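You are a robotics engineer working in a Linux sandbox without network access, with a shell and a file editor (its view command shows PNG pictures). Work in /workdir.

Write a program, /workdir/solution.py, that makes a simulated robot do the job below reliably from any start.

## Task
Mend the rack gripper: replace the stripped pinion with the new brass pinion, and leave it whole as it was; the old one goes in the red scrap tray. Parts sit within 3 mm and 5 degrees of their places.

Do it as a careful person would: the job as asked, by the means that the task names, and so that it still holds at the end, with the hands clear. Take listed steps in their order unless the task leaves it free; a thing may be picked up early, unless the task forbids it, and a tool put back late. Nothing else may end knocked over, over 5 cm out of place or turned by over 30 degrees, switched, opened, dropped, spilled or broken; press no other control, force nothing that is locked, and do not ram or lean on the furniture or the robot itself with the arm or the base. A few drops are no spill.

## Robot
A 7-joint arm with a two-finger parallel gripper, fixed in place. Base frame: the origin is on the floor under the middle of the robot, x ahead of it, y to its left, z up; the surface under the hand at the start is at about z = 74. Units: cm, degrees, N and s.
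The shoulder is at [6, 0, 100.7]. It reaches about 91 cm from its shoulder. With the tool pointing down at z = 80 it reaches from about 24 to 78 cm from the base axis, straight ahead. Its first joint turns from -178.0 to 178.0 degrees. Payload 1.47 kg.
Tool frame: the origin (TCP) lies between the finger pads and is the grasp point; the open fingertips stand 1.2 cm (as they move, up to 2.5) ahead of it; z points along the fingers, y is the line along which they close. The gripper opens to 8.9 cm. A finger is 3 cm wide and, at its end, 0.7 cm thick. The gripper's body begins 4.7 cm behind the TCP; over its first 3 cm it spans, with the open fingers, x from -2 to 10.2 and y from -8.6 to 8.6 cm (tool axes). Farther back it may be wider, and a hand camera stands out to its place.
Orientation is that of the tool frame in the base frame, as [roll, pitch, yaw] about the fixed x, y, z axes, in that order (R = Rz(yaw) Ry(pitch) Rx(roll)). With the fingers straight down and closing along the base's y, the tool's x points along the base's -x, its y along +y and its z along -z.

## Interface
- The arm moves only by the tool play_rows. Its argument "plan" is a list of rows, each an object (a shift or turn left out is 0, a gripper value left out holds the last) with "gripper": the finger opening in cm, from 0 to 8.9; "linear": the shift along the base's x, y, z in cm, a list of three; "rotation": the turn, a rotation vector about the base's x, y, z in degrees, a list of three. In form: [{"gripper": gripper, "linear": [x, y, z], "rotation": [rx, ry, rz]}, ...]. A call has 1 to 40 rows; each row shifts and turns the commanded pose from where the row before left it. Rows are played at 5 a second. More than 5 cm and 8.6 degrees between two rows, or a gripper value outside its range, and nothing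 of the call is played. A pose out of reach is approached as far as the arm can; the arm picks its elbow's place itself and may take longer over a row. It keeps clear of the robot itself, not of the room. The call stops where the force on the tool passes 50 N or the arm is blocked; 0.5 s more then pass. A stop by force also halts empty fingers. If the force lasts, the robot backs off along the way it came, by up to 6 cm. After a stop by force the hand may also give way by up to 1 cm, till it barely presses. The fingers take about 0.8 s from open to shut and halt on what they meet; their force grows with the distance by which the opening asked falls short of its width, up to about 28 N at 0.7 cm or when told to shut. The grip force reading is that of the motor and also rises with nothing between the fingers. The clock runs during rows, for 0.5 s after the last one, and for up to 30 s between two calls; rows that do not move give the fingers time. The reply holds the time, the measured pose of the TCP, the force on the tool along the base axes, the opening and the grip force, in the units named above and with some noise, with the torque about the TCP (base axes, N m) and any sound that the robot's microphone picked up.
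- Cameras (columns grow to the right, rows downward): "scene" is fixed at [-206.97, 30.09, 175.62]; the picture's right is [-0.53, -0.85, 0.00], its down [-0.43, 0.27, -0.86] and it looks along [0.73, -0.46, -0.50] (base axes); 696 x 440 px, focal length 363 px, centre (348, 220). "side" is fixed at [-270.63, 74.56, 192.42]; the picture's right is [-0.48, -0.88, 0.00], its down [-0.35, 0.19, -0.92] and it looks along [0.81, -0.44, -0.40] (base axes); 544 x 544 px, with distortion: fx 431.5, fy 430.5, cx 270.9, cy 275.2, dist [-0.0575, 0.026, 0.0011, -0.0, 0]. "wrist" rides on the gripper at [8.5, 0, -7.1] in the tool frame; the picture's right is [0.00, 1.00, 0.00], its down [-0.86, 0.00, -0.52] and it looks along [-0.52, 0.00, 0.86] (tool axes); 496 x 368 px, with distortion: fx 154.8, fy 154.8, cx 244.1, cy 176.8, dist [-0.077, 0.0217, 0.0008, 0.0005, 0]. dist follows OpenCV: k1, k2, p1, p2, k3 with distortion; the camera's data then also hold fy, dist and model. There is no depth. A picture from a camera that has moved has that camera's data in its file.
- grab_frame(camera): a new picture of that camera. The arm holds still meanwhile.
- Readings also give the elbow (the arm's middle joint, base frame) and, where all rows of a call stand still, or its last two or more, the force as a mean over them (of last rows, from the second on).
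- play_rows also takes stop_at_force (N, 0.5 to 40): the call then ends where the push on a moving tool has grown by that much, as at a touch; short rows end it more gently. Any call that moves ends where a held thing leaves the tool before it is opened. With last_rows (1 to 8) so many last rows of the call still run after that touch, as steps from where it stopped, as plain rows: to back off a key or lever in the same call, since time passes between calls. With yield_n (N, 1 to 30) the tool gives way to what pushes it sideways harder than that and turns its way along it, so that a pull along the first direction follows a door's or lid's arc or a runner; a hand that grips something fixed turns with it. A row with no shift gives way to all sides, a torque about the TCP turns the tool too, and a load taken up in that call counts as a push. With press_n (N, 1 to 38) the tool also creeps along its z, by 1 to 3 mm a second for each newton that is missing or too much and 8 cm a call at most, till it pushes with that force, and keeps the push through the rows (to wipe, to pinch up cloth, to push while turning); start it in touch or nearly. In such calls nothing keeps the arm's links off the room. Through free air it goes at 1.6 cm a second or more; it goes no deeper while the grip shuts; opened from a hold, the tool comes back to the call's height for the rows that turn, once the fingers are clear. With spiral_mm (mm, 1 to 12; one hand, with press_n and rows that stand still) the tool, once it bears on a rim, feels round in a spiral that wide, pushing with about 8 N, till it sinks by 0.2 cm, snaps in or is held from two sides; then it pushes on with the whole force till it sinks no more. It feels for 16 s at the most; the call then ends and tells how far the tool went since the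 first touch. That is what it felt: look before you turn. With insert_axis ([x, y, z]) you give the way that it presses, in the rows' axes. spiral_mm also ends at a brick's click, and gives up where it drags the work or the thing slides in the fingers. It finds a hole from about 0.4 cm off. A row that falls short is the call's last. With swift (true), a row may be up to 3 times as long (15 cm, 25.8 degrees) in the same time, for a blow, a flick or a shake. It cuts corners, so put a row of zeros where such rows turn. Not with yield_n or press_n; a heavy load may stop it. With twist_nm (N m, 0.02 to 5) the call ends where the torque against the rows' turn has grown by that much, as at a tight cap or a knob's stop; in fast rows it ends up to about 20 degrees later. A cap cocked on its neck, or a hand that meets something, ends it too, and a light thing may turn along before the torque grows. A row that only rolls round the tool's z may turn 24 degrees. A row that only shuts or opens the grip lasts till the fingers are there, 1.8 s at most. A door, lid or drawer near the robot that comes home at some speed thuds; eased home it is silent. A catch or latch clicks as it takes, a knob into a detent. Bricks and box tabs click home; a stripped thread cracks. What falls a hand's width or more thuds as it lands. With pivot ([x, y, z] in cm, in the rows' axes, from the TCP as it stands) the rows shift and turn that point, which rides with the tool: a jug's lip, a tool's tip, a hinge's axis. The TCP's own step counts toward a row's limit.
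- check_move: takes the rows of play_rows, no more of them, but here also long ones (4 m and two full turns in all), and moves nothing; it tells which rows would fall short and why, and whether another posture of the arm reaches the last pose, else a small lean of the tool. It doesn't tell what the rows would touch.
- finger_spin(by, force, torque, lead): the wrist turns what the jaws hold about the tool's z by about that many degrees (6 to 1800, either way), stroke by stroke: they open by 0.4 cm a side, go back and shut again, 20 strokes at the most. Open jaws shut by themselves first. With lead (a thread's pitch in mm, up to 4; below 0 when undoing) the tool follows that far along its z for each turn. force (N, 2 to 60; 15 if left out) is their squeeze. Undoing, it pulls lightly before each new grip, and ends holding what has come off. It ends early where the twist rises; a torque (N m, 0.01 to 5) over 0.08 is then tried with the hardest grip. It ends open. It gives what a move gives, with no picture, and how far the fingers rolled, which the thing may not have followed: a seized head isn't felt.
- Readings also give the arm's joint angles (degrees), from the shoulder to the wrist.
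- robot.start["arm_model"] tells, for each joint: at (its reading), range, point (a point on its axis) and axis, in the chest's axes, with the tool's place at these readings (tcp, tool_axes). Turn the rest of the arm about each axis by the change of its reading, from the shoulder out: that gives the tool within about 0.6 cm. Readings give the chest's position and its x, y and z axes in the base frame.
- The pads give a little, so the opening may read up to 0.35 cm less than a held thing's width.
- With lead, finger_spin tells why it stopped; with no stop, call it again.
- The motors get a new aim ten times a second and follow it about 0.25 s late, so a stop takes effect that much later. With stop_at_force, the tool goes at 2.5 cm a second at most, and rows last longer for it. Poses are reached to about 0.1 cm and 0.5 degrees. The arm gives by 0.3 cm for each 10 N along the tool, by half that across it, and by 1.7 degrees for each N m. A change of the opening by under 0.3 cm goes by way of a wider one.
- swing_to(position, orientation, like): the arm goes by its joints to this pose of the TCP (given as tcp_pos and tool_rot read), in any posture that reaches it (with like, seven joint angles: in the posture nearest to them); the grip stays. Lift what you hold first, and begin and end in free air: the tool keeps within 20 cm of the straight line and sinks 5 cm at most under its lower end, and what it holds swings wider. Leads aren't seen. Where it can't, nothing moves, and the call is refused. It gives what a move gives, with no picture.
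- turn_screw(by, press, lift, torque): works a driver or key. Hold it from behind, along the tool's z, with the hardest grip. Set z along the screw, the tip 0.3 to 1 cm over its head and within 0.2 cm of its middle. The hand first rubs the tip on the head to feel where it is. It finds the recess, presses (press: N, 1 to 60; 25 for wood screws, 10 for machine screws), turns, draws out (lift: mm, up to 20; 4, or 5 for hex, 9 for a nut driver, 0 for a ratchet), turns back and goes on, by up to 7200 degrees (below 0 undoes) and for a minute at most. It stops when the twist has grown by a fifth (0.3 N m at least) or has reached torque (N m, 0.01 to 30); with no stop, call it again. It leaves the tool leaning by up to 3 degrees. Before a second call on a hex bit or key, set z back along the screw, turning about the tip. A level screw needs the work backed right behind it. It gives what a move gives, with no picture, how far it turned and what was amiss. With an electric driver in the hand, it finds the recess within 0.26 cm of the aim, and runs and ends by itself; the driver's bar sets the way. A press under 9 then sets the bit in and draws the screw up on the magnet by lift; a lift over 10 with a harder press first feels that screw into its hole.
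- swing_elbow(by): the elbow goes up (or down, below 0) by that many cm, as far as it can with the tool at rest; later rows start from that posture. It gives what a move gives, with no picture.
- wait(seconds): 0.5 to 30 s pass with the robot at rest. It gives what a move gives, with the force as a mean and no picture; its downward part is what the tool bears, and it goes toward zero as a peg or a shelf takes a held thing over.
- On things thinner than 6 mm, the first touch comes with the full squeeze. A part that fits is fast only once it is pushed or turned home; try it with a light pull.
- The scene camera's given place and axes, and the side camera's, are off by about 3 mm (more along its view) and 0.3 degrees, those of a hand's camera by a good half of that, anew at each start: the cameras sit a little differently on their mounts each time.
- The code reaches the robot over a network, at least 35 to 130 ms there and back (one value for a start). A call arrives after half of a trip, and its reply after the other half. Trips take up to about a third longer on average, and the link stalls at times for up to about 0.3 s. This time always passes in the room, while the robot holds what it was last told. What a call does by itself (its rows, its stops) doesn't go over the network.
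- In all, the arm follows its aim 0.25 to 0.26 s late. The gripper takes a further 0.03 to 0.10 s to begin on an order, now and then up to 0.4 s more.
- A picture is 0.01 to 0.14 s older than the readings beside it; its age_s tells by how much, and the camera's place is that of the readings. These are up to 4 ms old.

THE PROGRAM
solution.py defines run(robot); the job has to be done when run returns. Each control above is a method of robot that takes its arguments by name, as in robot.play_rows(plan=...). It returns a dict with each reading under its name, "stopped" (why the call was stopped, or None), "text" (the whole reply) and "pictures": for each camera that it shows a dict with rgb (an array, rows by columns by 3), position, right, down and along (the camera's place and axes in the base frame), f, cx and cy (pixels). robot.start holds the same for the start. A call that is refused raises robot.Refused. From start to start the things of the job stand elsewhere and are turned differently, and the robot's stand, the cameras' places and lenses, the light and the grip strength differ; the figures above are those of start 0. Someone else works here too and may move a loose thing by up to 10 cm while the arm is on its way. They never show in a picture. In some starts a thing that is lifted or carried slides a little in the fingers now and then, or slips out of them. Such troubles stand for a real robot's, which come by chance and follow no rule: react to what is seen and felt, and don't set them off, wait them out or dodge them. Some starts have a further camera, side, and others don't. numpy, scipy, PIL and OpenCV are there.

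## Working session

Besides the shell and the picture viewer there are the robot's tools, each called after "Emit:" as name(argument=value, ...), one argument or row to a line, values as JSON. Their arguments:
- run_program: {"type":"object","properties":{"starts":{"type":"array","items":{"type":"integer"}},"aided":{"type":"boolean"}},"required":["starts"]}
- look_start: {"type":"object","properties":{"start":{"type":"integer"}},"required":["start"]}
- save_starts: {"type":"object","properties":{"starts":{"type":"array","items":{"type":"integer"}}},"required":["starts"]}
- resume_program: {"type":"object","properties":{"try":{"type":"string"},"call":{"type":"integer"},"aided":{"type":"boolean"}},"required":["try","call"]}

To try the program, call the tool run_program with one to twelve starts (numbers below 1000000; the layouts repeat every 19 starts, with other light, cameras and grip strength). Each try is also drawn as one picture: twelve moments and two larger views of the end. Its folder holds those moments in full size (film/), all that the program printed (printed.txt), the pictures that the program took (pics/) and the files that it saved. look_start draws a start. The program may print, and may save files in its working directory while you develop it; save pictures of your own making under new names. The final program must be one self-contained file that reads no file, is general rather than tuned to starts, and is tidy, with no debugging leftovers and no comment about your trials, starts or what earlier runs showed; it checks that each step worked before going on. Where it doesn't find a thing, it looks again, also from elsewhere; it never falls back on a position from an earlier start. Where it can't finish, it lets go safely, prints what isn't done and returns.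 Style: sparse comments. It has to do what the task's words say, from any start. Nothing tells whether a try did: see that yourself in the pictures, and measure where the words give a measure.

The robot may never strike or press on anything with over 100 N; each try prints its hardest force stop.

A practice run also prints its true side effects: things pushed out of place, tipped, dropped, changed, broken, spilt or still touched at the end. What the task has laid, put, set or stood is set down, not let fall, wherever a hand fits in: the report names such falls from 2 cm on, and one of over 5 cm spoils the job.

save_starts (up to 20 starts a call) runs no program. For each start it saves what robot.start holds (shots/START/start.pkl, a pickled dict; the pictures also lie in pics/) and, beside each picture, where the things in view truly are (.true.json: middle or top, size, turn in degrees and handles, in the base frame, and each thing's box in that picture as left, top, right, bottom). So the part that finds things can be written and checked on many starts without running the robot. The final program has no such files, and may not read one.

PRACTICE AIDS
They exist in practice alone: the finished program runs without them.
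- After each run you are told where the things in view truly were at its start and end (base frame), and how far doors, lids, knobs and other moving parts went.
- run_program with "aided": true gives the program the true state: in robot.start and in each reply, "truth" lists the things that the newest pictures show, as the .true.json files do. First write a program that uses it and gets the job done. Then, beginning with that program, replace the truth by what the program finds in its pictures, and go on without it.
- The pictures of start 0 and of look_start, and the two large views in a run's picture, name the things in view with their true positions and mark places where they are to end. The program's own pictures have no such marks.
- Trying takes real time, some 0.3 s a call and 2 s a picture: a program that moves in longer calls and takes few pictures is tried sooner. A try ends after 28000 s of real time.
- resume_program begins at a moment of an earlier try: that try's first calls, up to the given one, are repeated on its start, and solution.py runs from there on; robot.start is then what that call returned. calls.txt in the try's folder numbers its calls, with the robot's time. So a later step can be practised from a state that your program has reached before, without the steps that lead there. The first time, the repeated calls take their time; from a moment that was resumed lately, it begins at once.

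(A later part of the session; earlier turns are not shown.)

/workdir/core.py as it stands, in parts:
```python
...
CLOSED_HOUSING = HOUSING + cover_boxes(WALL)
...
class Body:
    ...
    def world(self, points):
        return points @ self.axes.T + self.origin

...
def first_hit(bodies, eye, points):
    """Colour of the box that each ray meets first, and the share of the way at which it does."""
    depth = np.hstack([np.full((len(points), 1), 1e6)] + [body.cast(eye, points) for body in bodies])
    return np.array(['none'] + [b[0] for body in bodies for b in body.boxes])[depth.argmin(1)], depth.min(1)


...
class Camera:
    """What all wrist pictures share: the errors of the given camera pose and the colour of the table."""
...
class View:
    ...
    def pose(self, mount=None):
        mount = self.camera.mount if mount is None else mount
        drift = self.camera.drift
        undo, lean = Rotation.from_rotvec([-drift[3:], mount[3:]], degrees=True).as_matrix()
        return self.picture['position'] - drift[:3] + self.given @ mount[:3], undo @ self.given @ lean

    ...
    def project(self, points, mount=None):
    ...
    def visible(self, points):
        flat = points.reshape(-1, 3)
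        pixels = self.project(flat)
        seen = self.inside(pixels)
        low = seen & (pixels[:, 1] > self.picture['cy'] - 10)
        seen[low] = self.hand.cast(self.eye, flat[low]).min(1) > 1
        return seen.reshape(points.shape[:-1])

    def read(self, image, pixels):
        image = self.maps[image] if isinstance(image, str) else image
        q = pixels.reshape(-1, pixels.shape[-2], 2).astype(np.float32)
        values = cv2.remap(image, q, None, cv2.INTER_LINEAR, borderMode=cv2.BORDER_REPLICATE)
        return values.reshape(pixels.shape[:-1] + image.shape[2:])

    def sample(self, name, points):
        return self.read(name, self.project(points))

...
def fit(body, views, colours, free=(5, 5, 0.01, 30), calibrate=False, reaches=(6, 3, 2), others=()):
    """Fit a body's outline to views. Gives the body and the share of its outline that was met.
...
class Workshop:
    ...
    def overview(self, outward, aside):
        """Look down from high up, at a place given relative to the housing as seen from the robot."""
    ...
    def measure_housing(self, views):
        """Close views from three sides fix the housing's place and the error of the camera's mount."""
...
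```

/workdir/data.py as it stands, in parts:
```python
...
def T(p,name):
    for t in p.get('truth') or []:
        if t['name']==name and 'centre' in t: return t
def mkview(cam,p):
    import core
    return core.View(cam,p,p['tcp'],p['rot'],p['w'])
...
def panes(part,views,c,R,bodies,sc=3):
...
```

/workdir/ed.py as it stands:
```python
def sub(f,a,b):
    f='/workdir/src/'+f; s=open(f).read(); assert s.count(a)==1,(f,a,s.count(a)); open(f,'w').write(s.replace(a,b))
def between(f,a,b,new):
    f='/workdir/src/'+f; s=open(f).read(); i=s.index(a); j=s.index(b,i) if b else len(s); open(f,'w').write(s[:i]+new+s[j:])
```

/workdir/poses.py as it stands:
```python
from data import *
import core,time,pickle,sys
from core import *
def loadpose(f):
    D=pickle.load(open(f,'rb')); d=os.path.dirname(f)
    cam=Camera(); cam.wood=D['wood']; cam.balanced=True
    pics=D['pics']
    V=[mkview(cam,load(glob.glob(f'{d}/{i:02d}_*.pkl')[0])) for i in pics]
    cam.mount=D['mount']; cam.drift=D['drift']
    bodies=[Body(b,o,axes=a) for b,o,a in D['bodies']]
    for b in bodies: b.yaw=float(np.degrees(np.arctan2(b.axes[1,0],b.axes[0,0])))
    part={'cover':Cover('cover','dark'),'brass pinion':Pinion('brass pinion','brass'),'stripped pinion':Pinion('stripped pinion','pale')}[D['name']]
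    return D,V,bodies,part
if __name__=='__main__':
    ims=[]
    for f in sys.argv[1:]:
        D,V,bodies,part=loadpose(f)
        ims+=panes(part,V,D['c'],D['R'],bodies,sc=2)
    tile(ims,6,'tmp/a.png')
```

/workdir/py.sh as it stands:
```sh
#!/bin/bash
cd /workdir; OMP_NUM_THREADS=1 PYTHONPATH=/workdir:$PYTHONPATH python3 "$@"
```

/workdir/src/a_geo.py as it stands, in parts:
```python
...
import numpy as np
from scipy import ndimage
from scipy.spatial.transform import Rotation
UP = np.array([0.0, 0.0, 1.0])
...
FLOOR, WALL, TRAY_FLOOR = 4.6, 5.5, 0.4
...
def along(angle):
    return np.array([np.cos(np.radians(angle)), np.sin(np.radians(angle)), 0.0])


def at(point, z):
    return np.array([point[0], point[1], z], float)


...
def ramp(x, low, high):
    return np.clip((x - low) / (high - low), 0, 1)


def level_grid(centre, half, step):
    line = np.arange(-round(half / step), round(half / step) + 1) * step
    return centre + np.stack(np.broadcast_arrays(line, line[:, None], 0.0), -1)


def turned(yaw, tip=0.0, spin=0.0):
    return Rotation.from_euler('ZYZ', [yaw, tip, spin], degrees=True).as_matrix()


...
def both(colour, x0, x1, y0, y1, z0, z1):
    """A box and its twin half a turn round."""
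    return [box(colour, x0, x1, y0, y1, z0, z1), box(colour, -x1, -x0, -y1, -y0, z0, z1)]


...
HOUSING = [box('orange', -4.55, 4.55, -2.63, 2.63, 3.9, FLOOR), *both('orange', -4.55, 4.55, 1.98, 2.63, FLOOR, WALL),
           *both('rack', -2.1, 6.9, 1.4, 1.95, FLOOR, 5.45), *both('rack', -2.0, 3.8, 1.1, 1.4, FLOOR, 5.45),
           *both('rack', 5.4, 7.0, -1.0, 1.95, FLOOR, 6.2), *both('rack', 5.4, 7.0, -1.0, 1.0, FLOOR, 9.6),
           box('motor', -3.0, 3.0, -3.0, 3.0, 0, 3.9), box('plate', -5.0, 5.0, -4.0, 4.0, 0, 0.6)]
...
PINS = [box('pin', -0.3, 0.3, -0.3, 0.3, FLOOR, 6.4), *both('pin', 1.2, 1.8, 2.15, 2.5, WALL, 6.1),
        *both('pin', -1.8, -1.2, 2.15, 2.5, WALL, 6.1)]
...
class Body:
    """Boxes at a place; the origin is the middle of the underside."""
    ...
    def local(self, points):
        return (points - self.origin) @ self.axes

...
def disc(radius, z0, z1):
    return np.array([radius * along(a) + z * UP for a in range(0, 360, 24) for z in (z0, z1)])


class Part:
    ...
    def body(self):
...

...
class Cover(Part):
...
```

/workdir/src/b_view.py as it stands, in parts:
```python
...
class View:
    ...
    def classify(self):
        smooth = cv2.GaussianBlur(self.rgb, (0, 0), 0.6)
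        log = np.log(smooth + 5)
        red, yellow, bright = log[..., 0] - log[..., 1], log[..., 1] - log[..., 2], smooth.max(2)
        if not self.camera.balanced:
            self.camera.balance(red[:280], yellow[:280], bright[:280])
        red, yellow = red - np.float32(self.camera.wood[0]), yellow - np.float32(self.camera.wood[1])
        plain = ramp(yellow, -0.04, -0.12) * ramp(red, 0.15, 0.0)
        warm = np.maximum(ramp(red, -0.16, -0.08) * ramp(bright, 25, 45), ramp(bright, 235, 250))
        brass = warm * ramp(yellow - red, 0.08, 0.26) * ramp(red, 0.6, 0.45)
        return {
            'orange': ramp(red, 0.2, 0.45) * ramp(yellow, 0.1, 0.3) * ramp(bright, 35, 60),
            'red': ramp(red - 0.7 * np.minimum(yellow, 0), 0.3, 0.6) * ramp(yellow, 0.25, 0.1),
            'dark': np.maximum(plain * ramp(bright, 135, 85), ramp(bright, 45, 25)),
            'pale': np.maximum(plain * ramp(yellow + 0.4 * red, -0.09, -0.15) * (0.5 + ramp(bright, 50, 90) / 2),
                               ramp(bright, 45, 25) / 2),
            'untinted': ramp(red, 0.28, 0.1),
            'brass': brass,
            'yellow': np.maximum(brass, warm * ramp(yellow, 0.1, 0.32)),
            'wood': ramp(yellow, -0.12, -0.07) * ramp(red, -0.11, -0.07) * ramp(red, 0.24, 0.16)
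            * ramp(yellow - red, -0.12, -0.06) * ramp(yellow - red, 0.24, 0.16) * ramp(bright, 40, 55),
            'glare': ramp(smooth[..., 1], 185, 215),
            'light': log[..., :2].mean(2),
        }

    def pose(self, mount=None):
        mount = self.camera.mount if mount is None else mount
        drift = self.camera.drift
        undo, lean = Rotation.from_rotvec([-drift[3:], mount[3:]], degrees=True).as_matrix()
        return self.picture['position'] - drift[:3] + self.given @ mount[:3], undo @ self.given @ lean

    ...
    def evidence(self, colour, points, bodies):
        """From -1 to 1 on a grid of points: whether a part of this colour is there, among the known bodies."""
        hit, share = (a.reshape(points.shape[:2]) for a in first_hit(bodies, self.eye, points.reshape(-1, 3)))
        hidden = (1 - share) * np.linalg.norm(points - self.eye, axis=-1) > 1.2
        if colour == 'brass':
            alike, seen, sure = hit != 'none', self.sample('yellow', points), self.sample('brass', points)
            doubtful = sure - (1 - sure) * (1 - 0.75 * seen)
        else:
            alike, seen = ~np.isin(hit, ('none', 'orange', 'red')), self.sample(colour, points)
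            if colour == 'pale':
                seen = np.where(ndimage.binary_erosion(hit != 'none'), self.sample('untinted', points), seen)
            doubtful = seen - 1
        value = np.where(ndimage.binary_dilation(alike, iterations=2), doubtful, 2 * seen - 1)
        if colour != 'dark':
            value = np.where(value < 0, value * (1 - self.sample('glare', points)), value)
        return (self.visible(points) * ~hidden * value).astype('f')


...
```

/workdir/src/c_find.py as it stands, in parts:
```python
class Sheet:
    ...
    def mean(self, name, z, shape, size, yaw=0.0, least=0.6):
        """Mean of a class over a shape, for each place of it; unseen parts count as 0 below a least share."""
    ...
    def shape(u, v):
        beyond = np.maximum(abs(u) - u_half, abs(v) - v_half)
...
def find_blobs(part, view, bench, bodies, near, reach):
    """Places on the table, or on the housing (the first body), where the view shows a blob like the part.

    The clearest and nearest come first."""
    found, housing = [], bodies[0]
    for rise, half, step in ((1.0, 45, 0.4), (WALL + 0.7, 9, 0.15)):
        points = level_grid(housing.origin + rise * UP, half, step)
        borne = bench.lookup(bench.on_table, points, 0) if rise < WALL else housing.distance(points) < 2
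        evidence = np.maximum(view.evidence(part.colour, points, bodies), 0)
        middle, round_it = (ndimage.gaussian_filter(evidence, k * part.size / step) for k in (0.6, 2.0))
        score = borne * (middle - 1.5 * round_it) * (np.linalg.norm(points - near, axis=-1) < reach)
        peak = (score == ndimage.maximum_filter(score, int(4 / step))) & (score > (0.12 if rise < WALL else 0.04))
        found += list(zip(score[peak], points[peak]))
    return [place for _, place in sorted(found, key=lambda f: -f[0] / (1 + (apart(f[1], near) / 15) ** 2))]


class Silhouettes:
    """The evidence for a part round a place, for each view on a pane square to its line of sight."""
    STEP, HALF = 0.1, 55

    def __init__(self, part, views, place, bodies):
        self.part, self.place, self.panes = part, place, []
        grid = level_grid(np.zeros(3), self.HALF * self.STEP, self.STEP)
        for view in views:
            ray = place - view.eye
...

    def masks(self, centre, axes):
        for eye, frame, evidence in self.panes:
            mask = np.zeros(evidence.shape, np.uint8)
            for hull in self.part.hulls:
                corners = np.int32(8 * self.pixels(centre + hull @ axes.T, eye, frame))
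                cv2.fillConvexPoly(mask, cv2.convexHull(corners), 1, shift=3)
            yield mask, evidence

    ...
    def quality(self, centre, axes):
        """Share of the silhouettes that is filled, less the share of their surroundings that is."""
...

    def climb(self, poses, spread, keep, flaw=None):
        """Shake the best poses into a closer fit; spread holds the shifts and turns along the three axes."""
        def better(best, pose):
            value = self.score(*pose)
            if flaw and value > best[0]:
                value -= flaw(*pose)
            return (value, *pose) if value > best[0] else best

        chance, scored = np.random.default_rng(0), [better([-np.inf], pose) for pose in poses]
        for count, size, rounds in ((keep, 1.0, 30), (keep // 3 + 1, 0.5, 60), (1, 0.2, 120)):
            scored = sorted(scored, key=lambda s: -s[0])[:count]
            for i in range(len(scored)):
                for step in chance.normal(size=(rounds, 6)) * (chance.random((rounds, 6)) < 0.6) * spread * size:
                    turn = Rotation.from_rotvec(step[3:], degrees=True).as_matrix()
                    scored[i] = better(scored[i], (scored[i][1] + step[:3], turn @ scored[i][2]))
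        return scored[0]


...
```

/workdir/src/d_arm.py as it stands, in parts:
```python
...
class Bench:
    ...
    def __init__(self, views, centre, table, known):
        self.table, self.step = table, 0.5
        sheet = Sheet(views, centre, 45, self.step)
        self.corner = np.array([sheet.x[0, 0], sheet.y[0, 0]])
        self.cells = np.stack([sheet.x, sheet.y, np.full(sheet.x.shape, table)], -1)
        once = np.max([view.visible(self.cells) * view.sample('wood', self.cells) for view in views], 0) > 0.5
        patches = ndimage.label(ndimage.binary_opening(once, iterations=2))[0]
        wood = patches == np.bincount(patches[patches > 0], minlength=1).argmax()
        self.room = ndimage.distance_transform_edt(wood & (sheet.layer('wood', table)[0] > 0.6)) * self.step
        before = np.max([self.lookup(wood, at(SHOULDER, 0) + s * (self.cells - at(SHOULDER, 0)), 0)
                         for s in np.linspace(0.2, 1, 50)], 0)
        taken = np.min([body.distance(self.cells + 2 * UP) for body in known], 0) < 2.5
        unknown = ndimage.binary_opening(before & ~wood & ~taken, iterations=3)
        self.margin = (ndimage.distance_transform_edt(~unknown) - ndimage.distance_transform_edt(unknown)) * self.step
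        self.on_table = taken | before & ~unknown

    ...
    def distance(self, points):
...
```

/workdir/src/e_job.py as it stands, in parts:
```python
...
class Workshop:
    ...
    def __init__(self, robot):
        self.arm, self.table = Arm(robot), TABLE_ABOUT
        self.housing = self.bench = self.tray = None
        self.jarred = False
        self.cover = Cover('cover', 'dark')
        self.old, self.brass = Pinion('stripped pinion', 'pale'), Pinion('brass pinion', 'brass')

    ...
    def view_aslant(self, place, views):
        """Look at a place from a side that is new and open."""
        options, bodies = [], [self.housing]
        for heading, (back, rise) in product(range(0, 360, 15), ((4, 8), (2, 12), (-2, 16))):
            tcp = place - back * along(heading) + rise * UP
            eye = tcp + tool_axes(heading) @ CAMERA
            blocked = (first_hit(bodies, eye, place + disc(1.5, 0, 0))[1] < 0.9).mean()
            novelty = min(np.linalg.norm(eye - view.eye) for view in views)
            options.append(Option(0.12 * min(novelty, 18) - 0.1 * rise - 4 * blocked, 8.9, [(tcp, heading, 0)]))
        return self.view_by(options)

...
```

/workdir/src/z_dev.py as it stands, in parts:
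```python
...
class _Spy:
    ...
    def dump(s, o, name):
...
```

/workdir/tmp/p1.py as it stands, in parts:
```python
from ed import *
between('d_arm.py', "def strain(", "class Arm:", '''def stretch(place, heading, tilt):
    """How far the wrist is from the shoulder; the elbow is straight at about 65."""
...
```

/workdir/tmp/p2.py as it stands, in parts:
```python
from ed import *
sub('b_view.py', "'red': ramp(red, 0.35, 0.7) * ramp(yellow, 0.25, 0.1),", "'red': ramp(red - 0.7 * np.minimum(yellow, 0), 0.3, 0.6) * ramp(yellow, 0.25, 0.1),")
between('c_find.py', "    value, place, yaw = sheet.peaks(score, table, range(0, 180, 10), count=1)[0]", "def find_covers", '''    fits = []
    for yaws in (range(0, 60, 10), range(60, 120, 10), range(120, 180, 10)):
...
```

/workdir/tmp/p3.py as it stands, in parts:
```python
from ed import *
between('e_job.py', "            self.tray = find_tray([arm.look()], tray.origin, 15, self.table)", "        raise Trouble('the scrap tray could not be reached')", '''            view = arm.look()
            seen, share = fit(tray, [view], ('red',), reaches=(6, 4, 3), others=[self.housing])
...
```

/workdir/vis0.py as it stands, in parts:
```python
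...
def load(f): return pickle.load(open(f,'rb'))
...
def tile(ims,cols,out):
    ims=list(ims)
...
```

View /workdir/tmp/a.png

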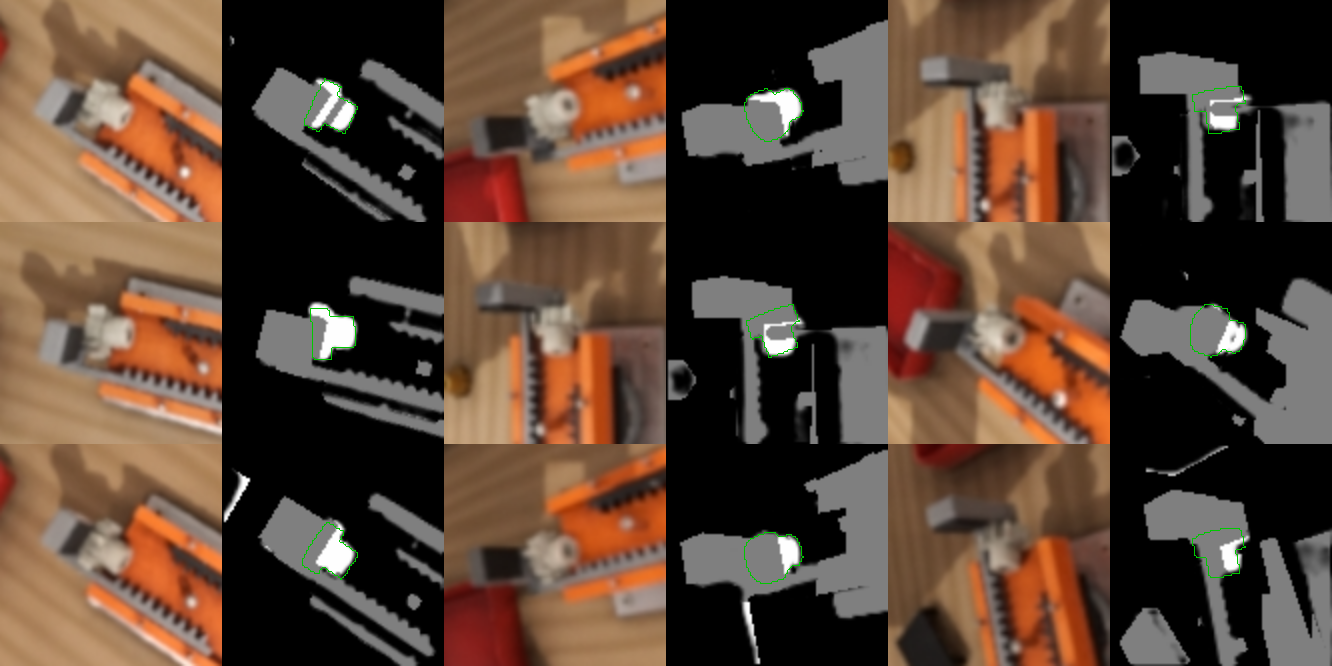

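```bash
cd /workdir && cp -r src src_v3 && cat > tmp/p5.py <<'EOF'
from ed import *
sub('a_geo.py', "*both('rack', 5.4, 7.0, -1.0, 1.95, FLOOR, 6.2), *both('rack', 5.4, 7.0, -1.0, 1.0, FLOOR, 9.6),",
    "*both('rack', 5.55, 6.9, -1.0, 1.95, FLOOR, 6.2), *both('rack', 5.55, 6.9, -1.0, 1.0, FLOOR, 9.6),")
sub('c_find.py', '''        middle, round_it = (ndimage.gaussian_filter(evidence, k * part.size / step) for k in (0.6, 2.0))
        score = borne * (middle - 1.5 * round_it) * (np.linalg.norm(points - near, axis=-1) < reach)
''', '''        score = np.maximum(*(ndimage.gaussian_filter(evidence, 0.6 * size / step)
                             - 1.5 * ndimage.gaussian_filter(evidence, 2 * size / step) for size in (1.0, part.size)))
        score *= borne * (np.linalg.norm(points - near, axis=-1) < reach)
''')
sub('d_arm.py', "self.on_table = taken | before & ~unknown", "self.on_table = ndimage.binary_erosion(taken | before & ~unknown, iterations=2)")
between('c_find.py', "class Silhouettes:", "    def masks(self", '''class Support:
    """Distances from the table and the bodies, on a grid round a place."""
    STEP, HALF = 0.2, 40

    def __init__(self, place, table, bodies):
        level = level_grid(at(place, table - 1), self.HALF * self.STEP, self.STEP)
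        self.corner, self.gaps = level[0, 0], []
        bodies = [body for body in bodies if body.distance(place) < 9]
        for height in np.arange(0, 14, self.STEP):
            gaps = [body.distance(level + height * UP) for body in bodies]
            self.gaps.append(np.min(gaps + [np.full(level.shape[:2], height - 1)], 0))
        self.gaps = np.array(self.gaps)

    def gap(self, points):
        index = (points - self.corner)[..., ::-1] / self.STEP
        return ndimage.map_coordinates(self.gaps, np.moveaxis(index, -1, 0), order=1, mode='nearest')

    def flaw(self, part, centre, axes, slack=0.1):
        """How far a part so placed would sink into things or float over them."""
        gap = self.gap(centre[..., None, :] + part.points @ axes.T).min(-1)
        return np.maximum(np.maximum(-slack - gap, gap - 0.3 * part.size), 0)


class Silhouettes:
    """The evidence for a part round a place, for each view on a pane square to its line of sight."""
    HALF = 55

    def __init__(self, part, views, place, bodies, step=0.1):
        self.part, self.place, self.step, self.panes = part, place, step, []
        grid = level_grid(np.zeros(3), self.HALF * step, step)
        for view in views:
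            ray = place - view.eye
            frame = turned(*np.degrees([np.arctan2(ray[1], ray[0]), np.arctan2(np.hypot(*ray[:2]), ray[2])]))
            self.panes.append((view.eye, frame, view.evidence(part.colour, place + grid @ frame.T, bodies)))

    def pixels(self, points, eye, frame):
        p = (points - eye) @ frame
        return p[:, :2] / p[:, 2:] * ((self.place - eye) @ frame[:, 2] / self.step) + self.HALF

    def search(self, attitudes, table, support):
        """Each attitude with the best place for it, the best of them first."""
        line = np.arange(-4, 4.1, 0.3)
        places = at(self.place, table) + np.array(list(product(line, line, np.arange(0.8, 9, 0.3))))
        places = places[support.gap(places) > -0.3]
        cells = [tuple(self.pixels(places, eye, frame).round().astype(int).clip(0, 2 * self.HALF).T[::-1])
                 for eye, frame, _ in self.panes]
        found = []
        for axes in attitudes:
            votes = sum(cv2.filter2D(evidence, -1, mask.astype('f'), borderType=cv2.BORDER_CONSTANT)[cell]
                        for (mask, evidence), cell in zip(self.masks(self.place, axes), cells))
            top = np.argpartition(-votes, 100)[:100]
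            values = votes[top] - 5 * self.part.size * support.flaw(self.part, places[top], axes, 0.3) / self.step ** 2
            found.append((values.max(), places[top[values.argmax()]], axes))
        return [pose[1:] for pose in sorted(found, key=lambda f: -f[0])]

''')
between('c_find.py', "    def climb(self", None, '''    def climb(self, poses, spread, keep, support=None):
        """Shake the best poses into a closer fit; spread holds the shifts and turns along the three axes."""
        def better(best, pose):
            value = self.score(*pose)
            if support and value > best[0]:
                value -= 1000 * self.part.size * support.flaw(self.part, *pose)
            return (value, *pose) if value > best[0] else best

        chance, scored = np.random.default_rng(0), [better([-np.inf], pose) for pose in poses]
        for count, size, rounds in ((keep, 1.0, 30), (keep // 3 + 1, 0.5, 60), (1, 0.2, 120)):
            scored = sorted(scored, key=lambda s: -s[0])[:count]
            for i in range(len(scored)):
                for step in chance.normal(size=(rounds, 6)) * (chance.random((rounds, 6)) < 0.6) * spread * size:
                    turn = Rotation.from_rotvec(step[3:], degrees=True).as_matrix()
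                    scored[i] = better(scored[i], (scored[i][1] + step[:3], turn @ scored[i][2]))
        return scored[0]


def find_pose(part, views, guess, table, bodies):
    """Middle and axes of a part near the guess, and how well they fit. Only beside a body can it lie askew."""
    support = Support(guess, table, bodies)
    attitudes = [turned(yaw, tip, spin) for tip in range(0, 181, 20) for spin in part.spins
                 for yaw in np.linspace(0, 360, 1 + int(17 * along(tip)[1]), endpoint=False)]
    rough = Silhouettes(part, views, guess, bodies, 0.17).search(attitudes, table, support)
    middle = rough[0][0]
    shapes, found = Silhouettes(part, views, middle, bodies), []
    for tip, spin in part.rests:
        attitudes = [turned(yaw, tip, spin) for yaw in range(0, 360, 15)]
        place = at(middle, table - (part.points @ attitudes[0][2]).min())
        found.append(shapes.climb([(place, axes) for axes in attitudes], [0.3, 0.3, 0, 0, 0, 10], 6, support))
    if any(body.distance(middle) < 2 * part.size + 0.5 for body in bodies):
        value, centre, axes = shapes.climb(rough[:32], [0.3] * 3 + [10] * 3, 32, support)
        found.append((value - 0.05 * abs(value), centre, axes))
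    _, centre, axes = max(found, key=lambda f: f[0])
    return centre, axes, shapes.quality(centre, axes)


''')
sub('e_job.py', "place + disc(1.5, 0, 0)", "place + disc(1.5, -2.5, 0)")
EOF
./py.sh tmp/p5.py && ./build.sh && sed -i 's/S\.STEP/S.step/' data.py && cat > t11.py <<'EOF'
from poses import *
from multiprocessing import Pool
def one(f):
    D,V,bodies,part=loadpose(f)
    bodies[0]=Body(HOUSING+PINS,bodies[0].origin,bodies[0].yaw)
    q0=D.setdefault('q0',D['q']); c0=D.setdefault('c0',D['c'])
    t0=time.time(); c,R,q=find_pose(part,V,D['guess'],D['table'],bodies); t=D['true']
    D.update(c=c,R=R,q=q); pickle.dump(D,open(f,'wb'))
    return '%s %s loc %s err %.1f (was %.1f) tilt %.0f/%s q %.2f (%.2f) %.1fs'%(f[5:].replace('_start','/').replace('/pose_','/')[:-3],part.name[:3],bodies[0].local(c).round(1),np.linalg.norm(c-t['centre']),np.linalg.norm(c0-t['centre']),np.degrees(np.arccos(np.clip(R[2,2],-1,1))),t and t['tilt'],q,q0,time.time()-t0)
cv2.setNumThreads(1)
with Pool(2) as p:
    for r in p.imap(one,sys.argv[1:]): print(r)
EOF
./py.sh t11.py runs/029_start57/pose_{13,16,25}.pk runs/029_start58/pose_{15,38,62,103}.pk runs/029_start59/pose_{13,16,19,31}.pk runs/029_start6*/pose_*.pk runs/026_start19/pose_*.pk runs/026_start2[25]/pose_*.pk runs/026_start24/pose_{19,22}.pk
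```

```text
029/57/13 cov loc [ -3.4 -12.6   0.8] err 0.1 (was 0.1) tilt 180/180 q 0.69 (0.69) 36.7s
029/57/16 cov loc [ -3.  -26.8   2.7] err 12.1 (was 12.1) tilt 90/90 q -0.25 (-0.28) 37.5s
029/57/25 cov loc [-36.3   8.    2.7] err 39.1 (was 39.2) tilt 90/90 q 0.23 (0.25) 37.9s
029/58/15 cov loc [-1.3 -1.7  8. ] err 4.1 (was 4.3) tilt 136/72 q 0.16 (0.00) 42.1s
029/58/38 cov loc [6.3 2.3 0.8] err 8.7 (was 9.9) tilt 0/72 q -0.98 (-0.95) 41.2s
029/58/62 cov loc [5.7 0.9 3.4] err 6.8 (was 2.9) tilt 66/72 q -0.91 (0.00) 41.3s
029/58/103 cov loc [-38.2 -20.3   0.8] err 42.2 (was 41.6) tilt 180/72 q -0.01 (0.24) 40.7s
029/59/13 str loc [-4.9  1.3  6.4] err 0.6 (was 0.6) tilt 91/51 q 0.46 (0.43) 6.9s
029/59/16 str loc [-4.7  1.1  5.6] err 0.4 (was 0.5) tilt 88/74 q 0.58 (0.34) 8.0s
029/59/19 str loc [-4.7  0.4  5.6] err 0.4 (was 0.4) tilt 92/75 q 0.68 (0.59) 8.2s
029/59/31 str loc [-4.7  0.6  5.7] err 0.4 (was 0.4) tilt 93/76 q 0.70 (0.66) 7.8s
029/60/13 str loc [-1.5 -0.2  6.1] err 0.2 (was 0.2) tilt 69/75 q 0.60 (0.60) 7.2s
029/60/16 str loc [-1.4 -0.2  6.2] err 0.3 (was 0.2) tilt 76/75 q 0.53 (0.55) 8.0s
029/60/24 bra loc [-2.4  0.   5.8] err 0.1 (was 0.1) tilt 123/118 q 0.51 (0.51) 7.3s
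029/60/27 bra loc [16.7  4.5  1. ] err 0.1 (was 0.1) tilt 0/0 q 0.89 (0.88) 5.1s
029/60/38 cov loc [ 2.4 -0.5  6.7] err 0.2 (was 0.3) tilt 18/11 q 0.61 (0.61) 40.7s
029/60/41 cov loc [  1.7 -12.7   0.8] err 0.1 (was 0.1) tilt 0/0 q 0.86 (0.86) 43.6s
029/61/13 str loc [-4.  -0.2  5.8] err 0.2 (was 0.4) tilt 116/117 q 0.70 (0.72) 7.0s
029/61/21 bra loc [-0.6  0.5  6.4] err 0.4 (was 0.4) tilt 126/67 q 0.67 (0.66) 7.5s
029/61/24 bra loc [ 8.8 -9.6  1.1] err 0.1 (was 0.1) tilt 118/119 q 0.91 (0.91) 6.2s
029/61/27 bra loc [ 10.2 -14.2   1. ] err 0.1 (was 0.1) tilt 0/0 q 0.89 (0.89) 5.5s
029/61/37 cov loc [-8.5 12.3  0.8] err 15.9 (was 15.9) tilt 180/0 q -0.06 (-0.05) 35.6s
029/61/39 cov loc [0.3 0.  7. ] err 0.6 (was 0.1) tilt 32/0 q 0.41 (0.21) 35.6s
029/61/43 cov loc [-0.3  0.1  7.4] err 1.0 (was 0.4) tilt 164/0 q 0.25 (0.24) 35.2s
029/61/52 cov loc [-0.1  0.3  6.8] err 0.5 (was 0.2) tilt 25/0 q 0.18 (0.21) 37.4s
029/61/59 cov loc [-23.9 -26.6   2.7] err 36.0 (was 38.2) tilt 90/0 q -0.18 (0.07) 30.4s
029/61/62 cov loc [-0.1  0.3  6.6] err 0.4 (was 0.3) tilt 18/0 q 0.25 (0.28) 31.8s
029/61/65 cov loc [ -6.1 -12.9   0.8] err 0.1 (was 0.0) tilt 0/0 q 0.93 (0.93) 34.8s
026/19/15 cov loc [-0.1  0.2  6.3] err 0.3 (was 0.3) tilt 16/0 q 0.32 (0.33) 37.1s
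026/19/18 cov loc [  1.9 -12.8   0.8] err 0.1 (was 0.1) tilt 0/0 q 0.88 (0.88) 33.9s
026/19/21 str loc [-3.  10.6  1.1] err 27.4 (was 27.2) tilt 118/105 q -0.27 (-0.26) 5.9s
026/19/25 str loc [-11.4 -15.4   1.2] err 0.2 (was 0.2) tilt 90/105 q 0.63 (0.63) 4.6s
026/19/32 bra loc [-9.5  0.9  1. ] err 0.1 (was 0.1) tilt 0/0 q 0.78 (0.78) 5.3s
026/19/35 bra loc [-14.9 -16.9   1. ] err 0.1 (was 0.1) tilt 0/0 q 0.82 (0.82) 4.4s
026/22/13 cov loc [ 0.2 -8.6  0.8] err 0.0 (was 0.1) tilt 0/0 q 0.88 (0.88) 36.1s
026/22/16 cov loc [ -0.1 -12.7   0.8] err 0.0 (was 0.0) tilt 0/0 q 0.93 (0.93) 35.5s
026/22/19 str loc [-0.3  0.8  6.7] err 0.1 (was 0.2) tilt 68/56 q 0.49 (0.50) 6.2s
026/25/13 str loc [-7.9 -0.3  1.2] err 0.2 (was 0.2) tilt 90/105 q 0.61 (0.60) 7.9s
026/25/16 str loc [-8.  -0.3  1.2] err 0.3 (was 0.3) tilt 90/105 q 0.50 (0.50) 6.3s
026/25/29 cov loc [-3.3 -8.8  0.8] err 0.1 (was 0.1) tilt 180/180 q 0.76 (0.77) 41.7s
026/25/32 cov loc [ -3.2 -13.5   2.7] err 0.1 (was 0.2) tilt 90/90 q 0.60 (0.61) 37.7s
026/25/35 cov loc [ -5.4 -13.9   0.8] err 0.1 (was 0.1) tilt 0/0 q 0.84 (0.83) 39.6s
026/24/19 str loc [-4.6 -0.2  5.9] err 0.7 (was 0.7) tilt 90/77 q 0.49 (0.35) 7.7s
026/24/22 str loc [-4.6 -0.2  5.7] err 0.5 (was 0.6) tilt 91/77 q 0.66 (0.51) 8.2s
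```

```bash
cd /workdir && cat > tmp/v.py <<'EOF'
from poses import *
ims=[]
for f,R in (('runs/029_start58/pose_15.pk',turned(45,-72,90)),('runs/029_start61/pose_39.pk',turned(-45)),('runs/029_start61/pose_52.pk',turned(-45)),('runs/026_start19/pose_15.pk',turned(-45))):
    D,V,bodies,part=loadpose(f); c=np.array(D['true']['centre'])
    ims+=panes(part,V,c,R,bodies,sc=2); print(f,Silhouettes(part,V,c,bodies).quality(c,R),D['guess'],D['true'])
tile(ims,6,'tmp/a.png')
EOF
./py.sh tmp/v.py
```

```text
runs/029_start58/pose_15.pk -0.48568657 [29.07988233 52.13098642 80.158301  ] {'name': 'gear cover', 'centre': [28.4, 51.0, 78.2], 'size': [4.4, 5.3, 1.6], 'yaw': -45.0, 'tilt': 72, 'foot_top_z': [75.4, 80.9]}
runs/029_start61/pose_39.pk 0.15713134 [39.37859728 50.26324957 80.17848844] {'name': 'gear cover', 'centre': [40.9, 49.4, 80.4], 'size': [4.4, 5.3, 1.6], 'yaw': -45.0, 'tilt': 0, 'foot_top_z': [79.6, 81.2]}
runs/029_start61/pose_52.pk 0.1744042 [42.22859728 48.16324957 80.17848844] {'name': 'gear cover', 'centre': [40.9, 49.4, 80.4], 'size': [4.4, 5.3, 1.6], 'yaw': -45.0, 'tilt': 0, 'foot_top_z': [79.6, 81.2]}
runs/026_start19/pose_15.pk 0.24009436 [37.4751912  45.67198992 80.15164442] {'name': 'gear cover', 'centre': [37.3, 45.8, 80.4], 'size': [4.4, 5.3, 1.6], 'yaw': -45.0, 'tilt': 0, 'foot_top_z': [79.6, 81.2]}
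```

View /workdir/tmp/a.png

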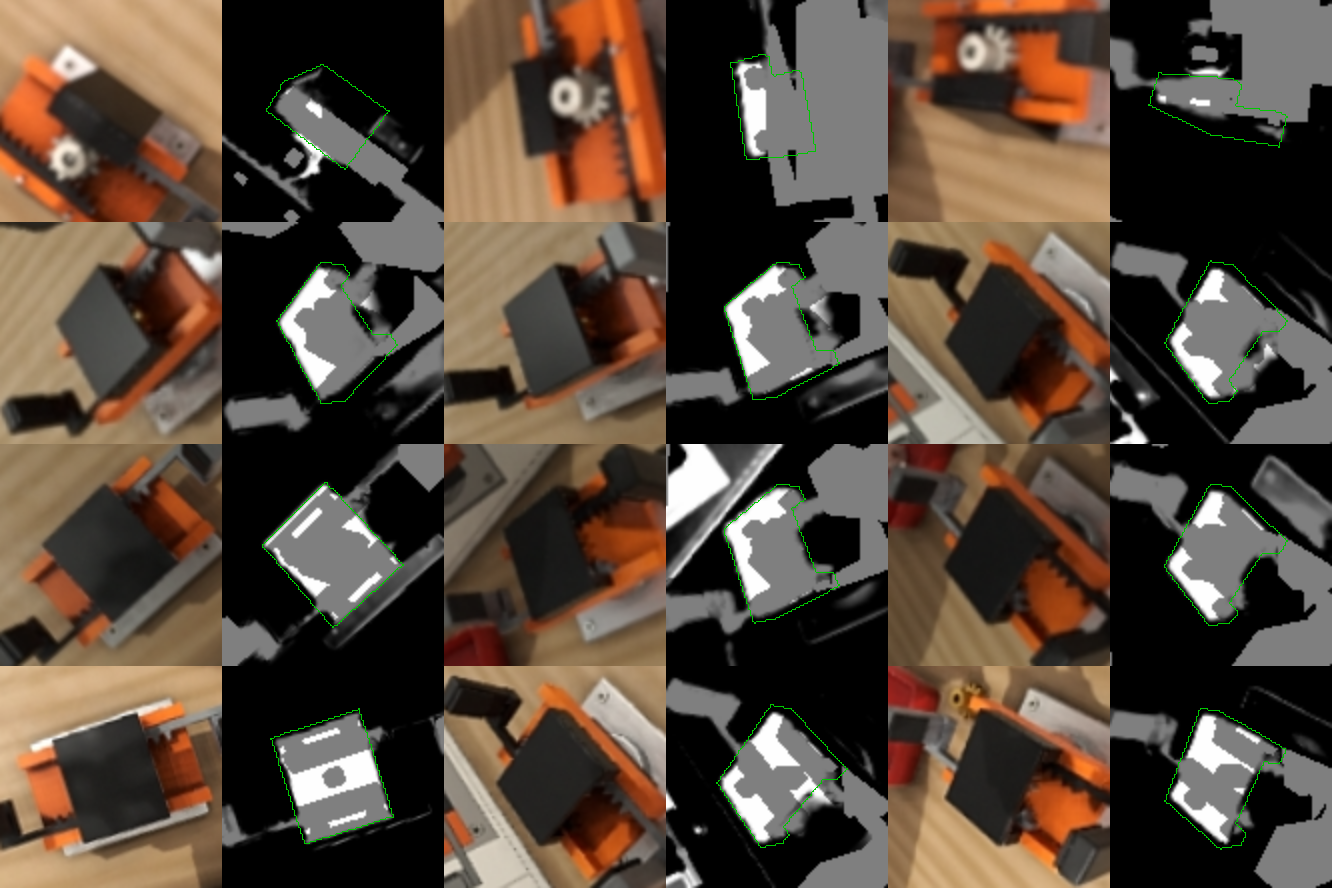

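```bash
cd /workdir && cat > tmp/v.py <<'EOF'
from poses import *
import sys
ims=[]
for d in sorted(glob.glob('runs/02[789]_*')):
    cam=Camera(); mkview(cam,load(glob.glob(d+'/*survey-overview.pkl')[0]))
    st=pickle.load(open(d+'/state.pk','rb')); B=st['bench']; cells=B['cells'][(B['room']>1.5)]
    out=[]
    for f in sorted(glob.glob(d+'/*measure_housing.pkl'))[::2]+sorted(glob.glob(d+'/*fit_brass-pick_upright*.pkl'))[:2]:
        p=load(f); v=mkview(cam,p); b=cv2.GaussianBlur(v.rgb,(0,0),.6).max(2)
        lev=np.percentile(b[:280][v.maps['wood'][:280]>.5],70)
        H=Body(CLOSED_HOUSING,*st['housing'])
        c=cells[v.visible(cells)&(np.linalg.norm(cells-H.origin,axis=1)<20)]; c=c[first_hit([H],v.eye,c)[0]=='none']
        val=v.read(b,v.project(c)); w=v.sample('dark',c)<.3
        out.append('%3.0f:%.2f'%(lev,np.percentile(val[w],3)/lev))
    print(d[5:],*out)
D,V,bodies,part=loadpose('runs/029_start58/pose_15.pk'); v=V[0]; b=v.rgb.max(2); print(np.percentile(b[:280][v.maps['wood'][:280]>.5],70), v.read(v.rgb,v.project(np.array([[27.9,50.4,77.5],[27.9,50.4,78.5]]))))
EOF
./py.sh tmp/v.py
```

```text
027_start38 176:0.54 203:0.58 174:0.54 196:0.67 124:0.51
027_start39 145:0.63 171:0.63 134:0.61 167:0.49 153:0.45
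027_start40 175:0.65 199:0.70 184:0.67 171:0.63 162:0.64
027_start41 165:0.59 164:0.62 147:0.62 144:0.63 123:0.80
027_start42 197:0.64 211:0.60 165:0.68 163:0.58 174:0.61
027_start43 188:0.63 182:0.65 166:0.63 170:0.56 180:0.58
027_start44 186:0.62 168:0.63 149:0.67 175:0.58 176:0.52
027_start45 176:0.62 181:0.63 151:0.66 177:0.65 132:0.68
027_start46 178:0.60 195:0.61 165:0.61 196:0.43 198:0.56
027_start47 166:0.62 167:0.57 153:0.62 180:0.50 165:0.49
028_start48 156:0.61 154:0.70 157:0.65 153:0.56 144:0.45
028_start49 169:0.62 170:0.60 157:0.61 150:0.61 150:0.53
028_start50 188:0.67 199:0.66 193:0.69 197:0.56 183:0.45
028_start51 149:0.68 175:0.63 144:0.75 177:0.57 163:0.61
028_start52 199:0.58 199:0.59 179:0.63 212:0.51 179:0.63
028_start53 181:0.59 190:0.59 175:0.59 182:0.53 172:0.54
028_start54 190:0.61 211:0.64 188:0.64 196:0.66 136:0.75
028_start55 195:0.68 205:0.68 184:0.69 191:0.58 189:0.53
028_start56 158:0.64 157:0.66 147:0.71 150:0.68 115:0.65
029_start57 197:0.53 196:0.48 157:0.60
029_start58 214:0.59 209:0.66 204:0.64
029_start59 189:0.61 178:0.64 175:0.62
029_start60 156:0.58 153:0.61 151:0.61 134:0.63 104:0.78
029_start61 157:0.61 158:0.56 138:0.56 153:0.60 153:0.48
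202.0 [[58.251953 43.90918  29.90918 ]
 [57.296875 42.59375  28.796875]]
```

```bash
cd /workdir && cat > tmp/p6.py <<'EOF'
from ed import *
between('b_view.py', "        return {\n            'orange'", "    def pose(self", '''        wood = ramp(yellow, -0.12, -0.07) * ramp(red, -0.11, -0.07) * ramp(red, 0.24, 0.16) \\
            * ramp(yellow - red, -0.12, -0.06) * ramp(yellow - red, 0.24, 0.16) * ramp(bright, 40, 55)
        dark = np.maximum(plain * ramp(bright, 135, 85), ramp(bright, 45, 25))
        level = np.percentile(np.append(bright[wood > 0.5], 160), 70)
        return {
            'orange': ramp(red, 0.2, 0.45) * ramp(yellow, 0.1, 0.3) * ramp(bright, 35, 60),
            'red': ramp(red - 0.7 * np.minimum(yellow, 0), 0.3, 0.6) * ramp(yellow, 0.25, 0.1),
            'dark': dark,
            'dim': np.maximum(dark, ramp(bright, 0.43 * level, 0.33 * level) * ramp(red, 0.35, 0.2)).astype('f'),
            'pale': np.maximum(plain * ramp(yellow + 0.4 * red, -0.09, -0.15) * (0.5 + ramp(bright, 50, 90) / 2),
                               ramp(bright, 45, 25) / 2),
            'untinted': ramp(red, 0.28, 0.1),
            'brass': brass,
            'yellow': np.maximum(brass, warm * ramp(yellow, 0.1, 0.32)),
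            'wood': wood,
            'glare': ramp(smooth[..., 1], 185, 215),
            'light': log[..., :2].mean(2),
        }

''')
sub('b_view.py', "if colour != 'dark':\n            value", "if colour != 'dim':\n            value")
sub('e_job.py', "Cover('cover', 'dark')", "Cover('cover', 'dim')")
between('c_find.py', "    HALF = 55\n", "    def masks(self", '''
    def __init__(self, part, views, place, bodies, step=0.1, half=55):
        self.part, self.place, self.step, self.half, self.panes = part, place, step, half, []
        grid = level_grid(np.zeros(3), half * step, step)
        for view in views:
            ray = place - view.eye
            frame = turned(*np.degrees([np.arctan2(ray[1], ray[0]), np.arctan2(np.hypot(*ray[:2]), ray[2])]))
            self.panes.append((view.eye, frame, view.evidence(part.colour, place + grid @ frame.T, bodies)))

    def pixels(self, points, eye, frame):
        p = (points - eye) @ frame
        return p[:, :2] / p[:, 2:] * ((self.place - eye) @ frame[:, 2] / self.step) + self.half

    def search(self, attitudes, table, support):
        """Each attitude with the best place for it, the best of them first."""
        line = np.arange(-4, 4.1, 0.3)
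        places = at(self.place, table) + np.array(list(product(line, line, np.arange(0.8, 9, 0.3))))
        places = places[support.gap(places) > -0.3]
        cells = [self.pixels(places, eye, frame).round().astype(int).clip(0, 2 * self.half) @ [1, 2 * self.half + 1]
                 for eye, frame, _ in self.panes]
        found = []
        for axes in attitudes:
            votes = sum(signal.fftconvolve(evidence, mask[::-1, ::-1].astype('f'), 'same').take(cell)
                        for (mask, evidence), cell in zip(self.masks(self.place, axes), cells))
            top = np.argpartition(-votes, 100)[:100]
            values = votes[top] - 5 * self.part.size * support.flaw(self.part, places[top], axes, 0.3) / self.step ** 2
            found.append((values.max(), places[top[values.argmax()]], axes))
        return [pose[1:] for pose in sorted(found, key=lambda f: -f[0])]

''')
sub('c_find.py', "Silhouettes(part, views, guess, bodies, 0.17)", "Silhouettes(part, views, guess, bodies, 0.25, 31)")
sub('a_geo.py', "from scipy import ndimage", "from scipy import ndimage, signal")
EOF
./py.sh tmp/p6.py && ./build.sh && sed -i "s/Cover('cover','dark')/Cover('cover','dim')/" poses.py && sed -i 's/S\.HALF/S.half/g' data.py && ./py.sh t11.py runs/029_start57/pose_{13,16,25}.pk runs/029_start58/pose_{15,38,62,84,109,103}.pk runs/029_start59/pose_{13,19}.pk runs/029_start60/pose_{13,24,38,41}.pk runs/029_start61/pose_{21,24,37,39,43,52,62}.pk runs/026_start19/pose_{15,25}.pk runs/026_start25/pose_{13,29,32}.pk
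```

```text
029/57/13 cov loc [ -3.5 -12.6   0.8] err 0.1 (was 0.1) tilt 180/180 q 0.87 (0.69) 7.1s
029/57/16 cov loc [ -0.6 -31.    0.8] err 16.7 (was 12.1) tilt 180/90 q -0.48 (-0.28) 5.1s
029/57/25 cov loc [-36.3   7.9   2.7] err 39.1 (was 39.2) tilt 90/90 q 0.27 (0.25) 5.4s
029/58/15 cov loc [5.4 0.  4.1] err 6.0 (was 4.3) tilt 65/72 q -0.61 (0.00) 9.9s
029/58/38 cov loc [-0.9 -2.2  5.2] err 1.4 (was 9.9) tilt 62/72 q -0.38 (-0.95) 8.2s
029/58/62 cov loc [-0.8 -1.6  6.2] err 2.4 (was 2.9) tilt 66/72 q -0.41 (0.00) 7.9s
029/58/84 cov loc [5.1 2.4 2.4] err 7.4 (was 4.4) tilt 97/72 q -0.70 (0.00) 6.5s
029/58/109 cov loc [-0.9 -2.1  5.3] err 1.5 (was 4.3) tilt 60/72 q -0.49 (0.00) 7.0s
029/58/103 cov loc [-32.8 -27.4   0.8] err 41.2 (was 41.6) tilt 0/72 q -0.00 (0.24) 4.6s
029/59/13 str loc [-4.9  1.4  6.3] err 0.5 (was 0.6) tilt 87/51 q 0.46 (0.43) 4.0s
029/59/19 str loc [-4.7  0.4  5.5] err 0.3 (was 0.4) tilt 91/75 q 0.68 (0.59) 3.5s
029/60/13 str loc [-1.5 -0.3  6.1] err 0.2 (was 0.2) tilt 66/75 q 0.61 (0.60) 3.6s
029/60/24 bra loc [-2.4  0.1  5.7] err 0.1 (was 0.1) tilt 121/118 q 0.51 (0.51) 3.0s
029/60/38 cov loc [ 2.3 -0.5  6.6] err 0.2 (was 0.3) tilt 9/11 q 0.69 (0.61) 6.3s
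029/60/41 cov loc [  1.6 -12.6   0.8] err 0.2 (was 0.1) tilt 0/0 q 0.94 (0.86) 4.8s
029/61/21 bra loc [-0.5  0.5  6.4] err 0.4 (was 0.4) tilt 123/67 q 0.66 (0.66) 3.5s
029/61/24 bra loc [ 8.8 -9.6  1.1] err 0.1 (was 0.1) tilt 118/119 q 0.92 (0.91) 2.5s
029/61/37 cov loc [-8.5 12.3  0.8] err 15.9 (was 15.9) tilt 180/0 q -0.06 (-0.05) 7.8s
029/61/39 cov loc [ 0.2 -0.   6.3] err 0.3 (was 0.1) tilt 11/0 q 0.39 (0.21) 8.4s
029/61/43 cov loc [-0.2  0.2  6.7] err 0.4 (was 0.4) tilt 10/0 q 0.28 (0.24) 7.3s
029/61/52 cov loc [-0.   0.2  6.8] err 0.4 (was 0.2) tilt 16/0 q 0.27 (0.21) 7.6s
029/61/62 cov loc [0.  0.2 6.6] err 0.3 (was 0.3) tilt 9/0 q 0.35 (0.28) 7.5s
026/19/15 cov loc [-0.   0.   6.3] err 0.1 (was 0.3) tilt 5/0 q 0.47 (0.33) 7.5s
026/19/25 str loc [-11.3 -15.7   1.2] err 0.4 (was 0.2) tilt 90/105 q 0.61 (0.63) 1.7s
026/25/13 str loc [-7.9 -0.3  1.2] err 0.2 (was 0.2) tilt 90/105 q 0.61 (0.60) 3.4s
026/25/29 cov loc [-3.3 -8.8  0.8] err 0.1 (was 0.1) tilt 180/180 q 0.89 (0.77) 5.7s
026/25/32 cov loc [ -3.1 -13.4   2.7] err 0.1 (was 0.2) tilt 90/90 q 0.80 (0.61) 3.9s
```

```bash
cd /workdir && cat > tmp/v.py <<'EOF'
from poses import *
ims=[]
def wire(im,v,body,lo,hi,x0,y0,sc,col):
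    P=np.array(list(product(*zip(lo,hi)))); q=(v.project(body.world(P))-[x0,y0])*sc
    for i in range(8):
        for j in range(i):
            if bin(i^j).count('1')==1: cv2.line(im,tuple(q[i].round().astype(int).tolist()),tuple(q[j].round().astype(int).tolist()),col,1)
for d,i in (('runs/028_start55',11),('runs/028_start55',14),('runs/028_start51',13),('runs/029_start57',14),('runs/029_start57',12),('runs/028_start53',17)):
    st=pickle.load(open(d+'/state.pk','rb')); H=Body(HOUSING,*st['housing'])
    p=load(glob.glob(f'{d}/{i:02d}_*')[0]); cam=Camera(); v=mkview(cam,p); cam.mount=p['mount']
    c=v.project(H.origin+2*UP).round().astype(int); half,sc=52,4; x0,y0=c-half
    im=cv2.warpAffine(p['rgb'][:,:,::-1].copy(),np.float32([[sc,0,-x0*sc],[0,sc,-y0*sc]]),(2*half*sc,2*half*sc),flags=cv2.INTER_CUBIC)
    im=(255*(im/255)**.6).astype('u1')
    wire(im,v,H,(-3,-3,.6),(3,3,3.9),x0,y0,sc,(0,255,0)); wire(im,v,H,(-2.1,-2.1,1.2),(2.1,2.1,3.9),x0,y0,sc,(255,0,0))
    ims.append(im); print(H.local(v.eye).round(1))
tile(ims,3,'tmp/a.png')
EOF
./py.sh tmp/v.py
```

```text
[-4.9 -7.  14.7]
[ -6.2 -11.2  15.2]
[-2.2 -7.7 14.7]
[ -6.6 -14.1  19.8]
[-15.1 -15.4  15.9]
[12.1 13.8 20.5]
```

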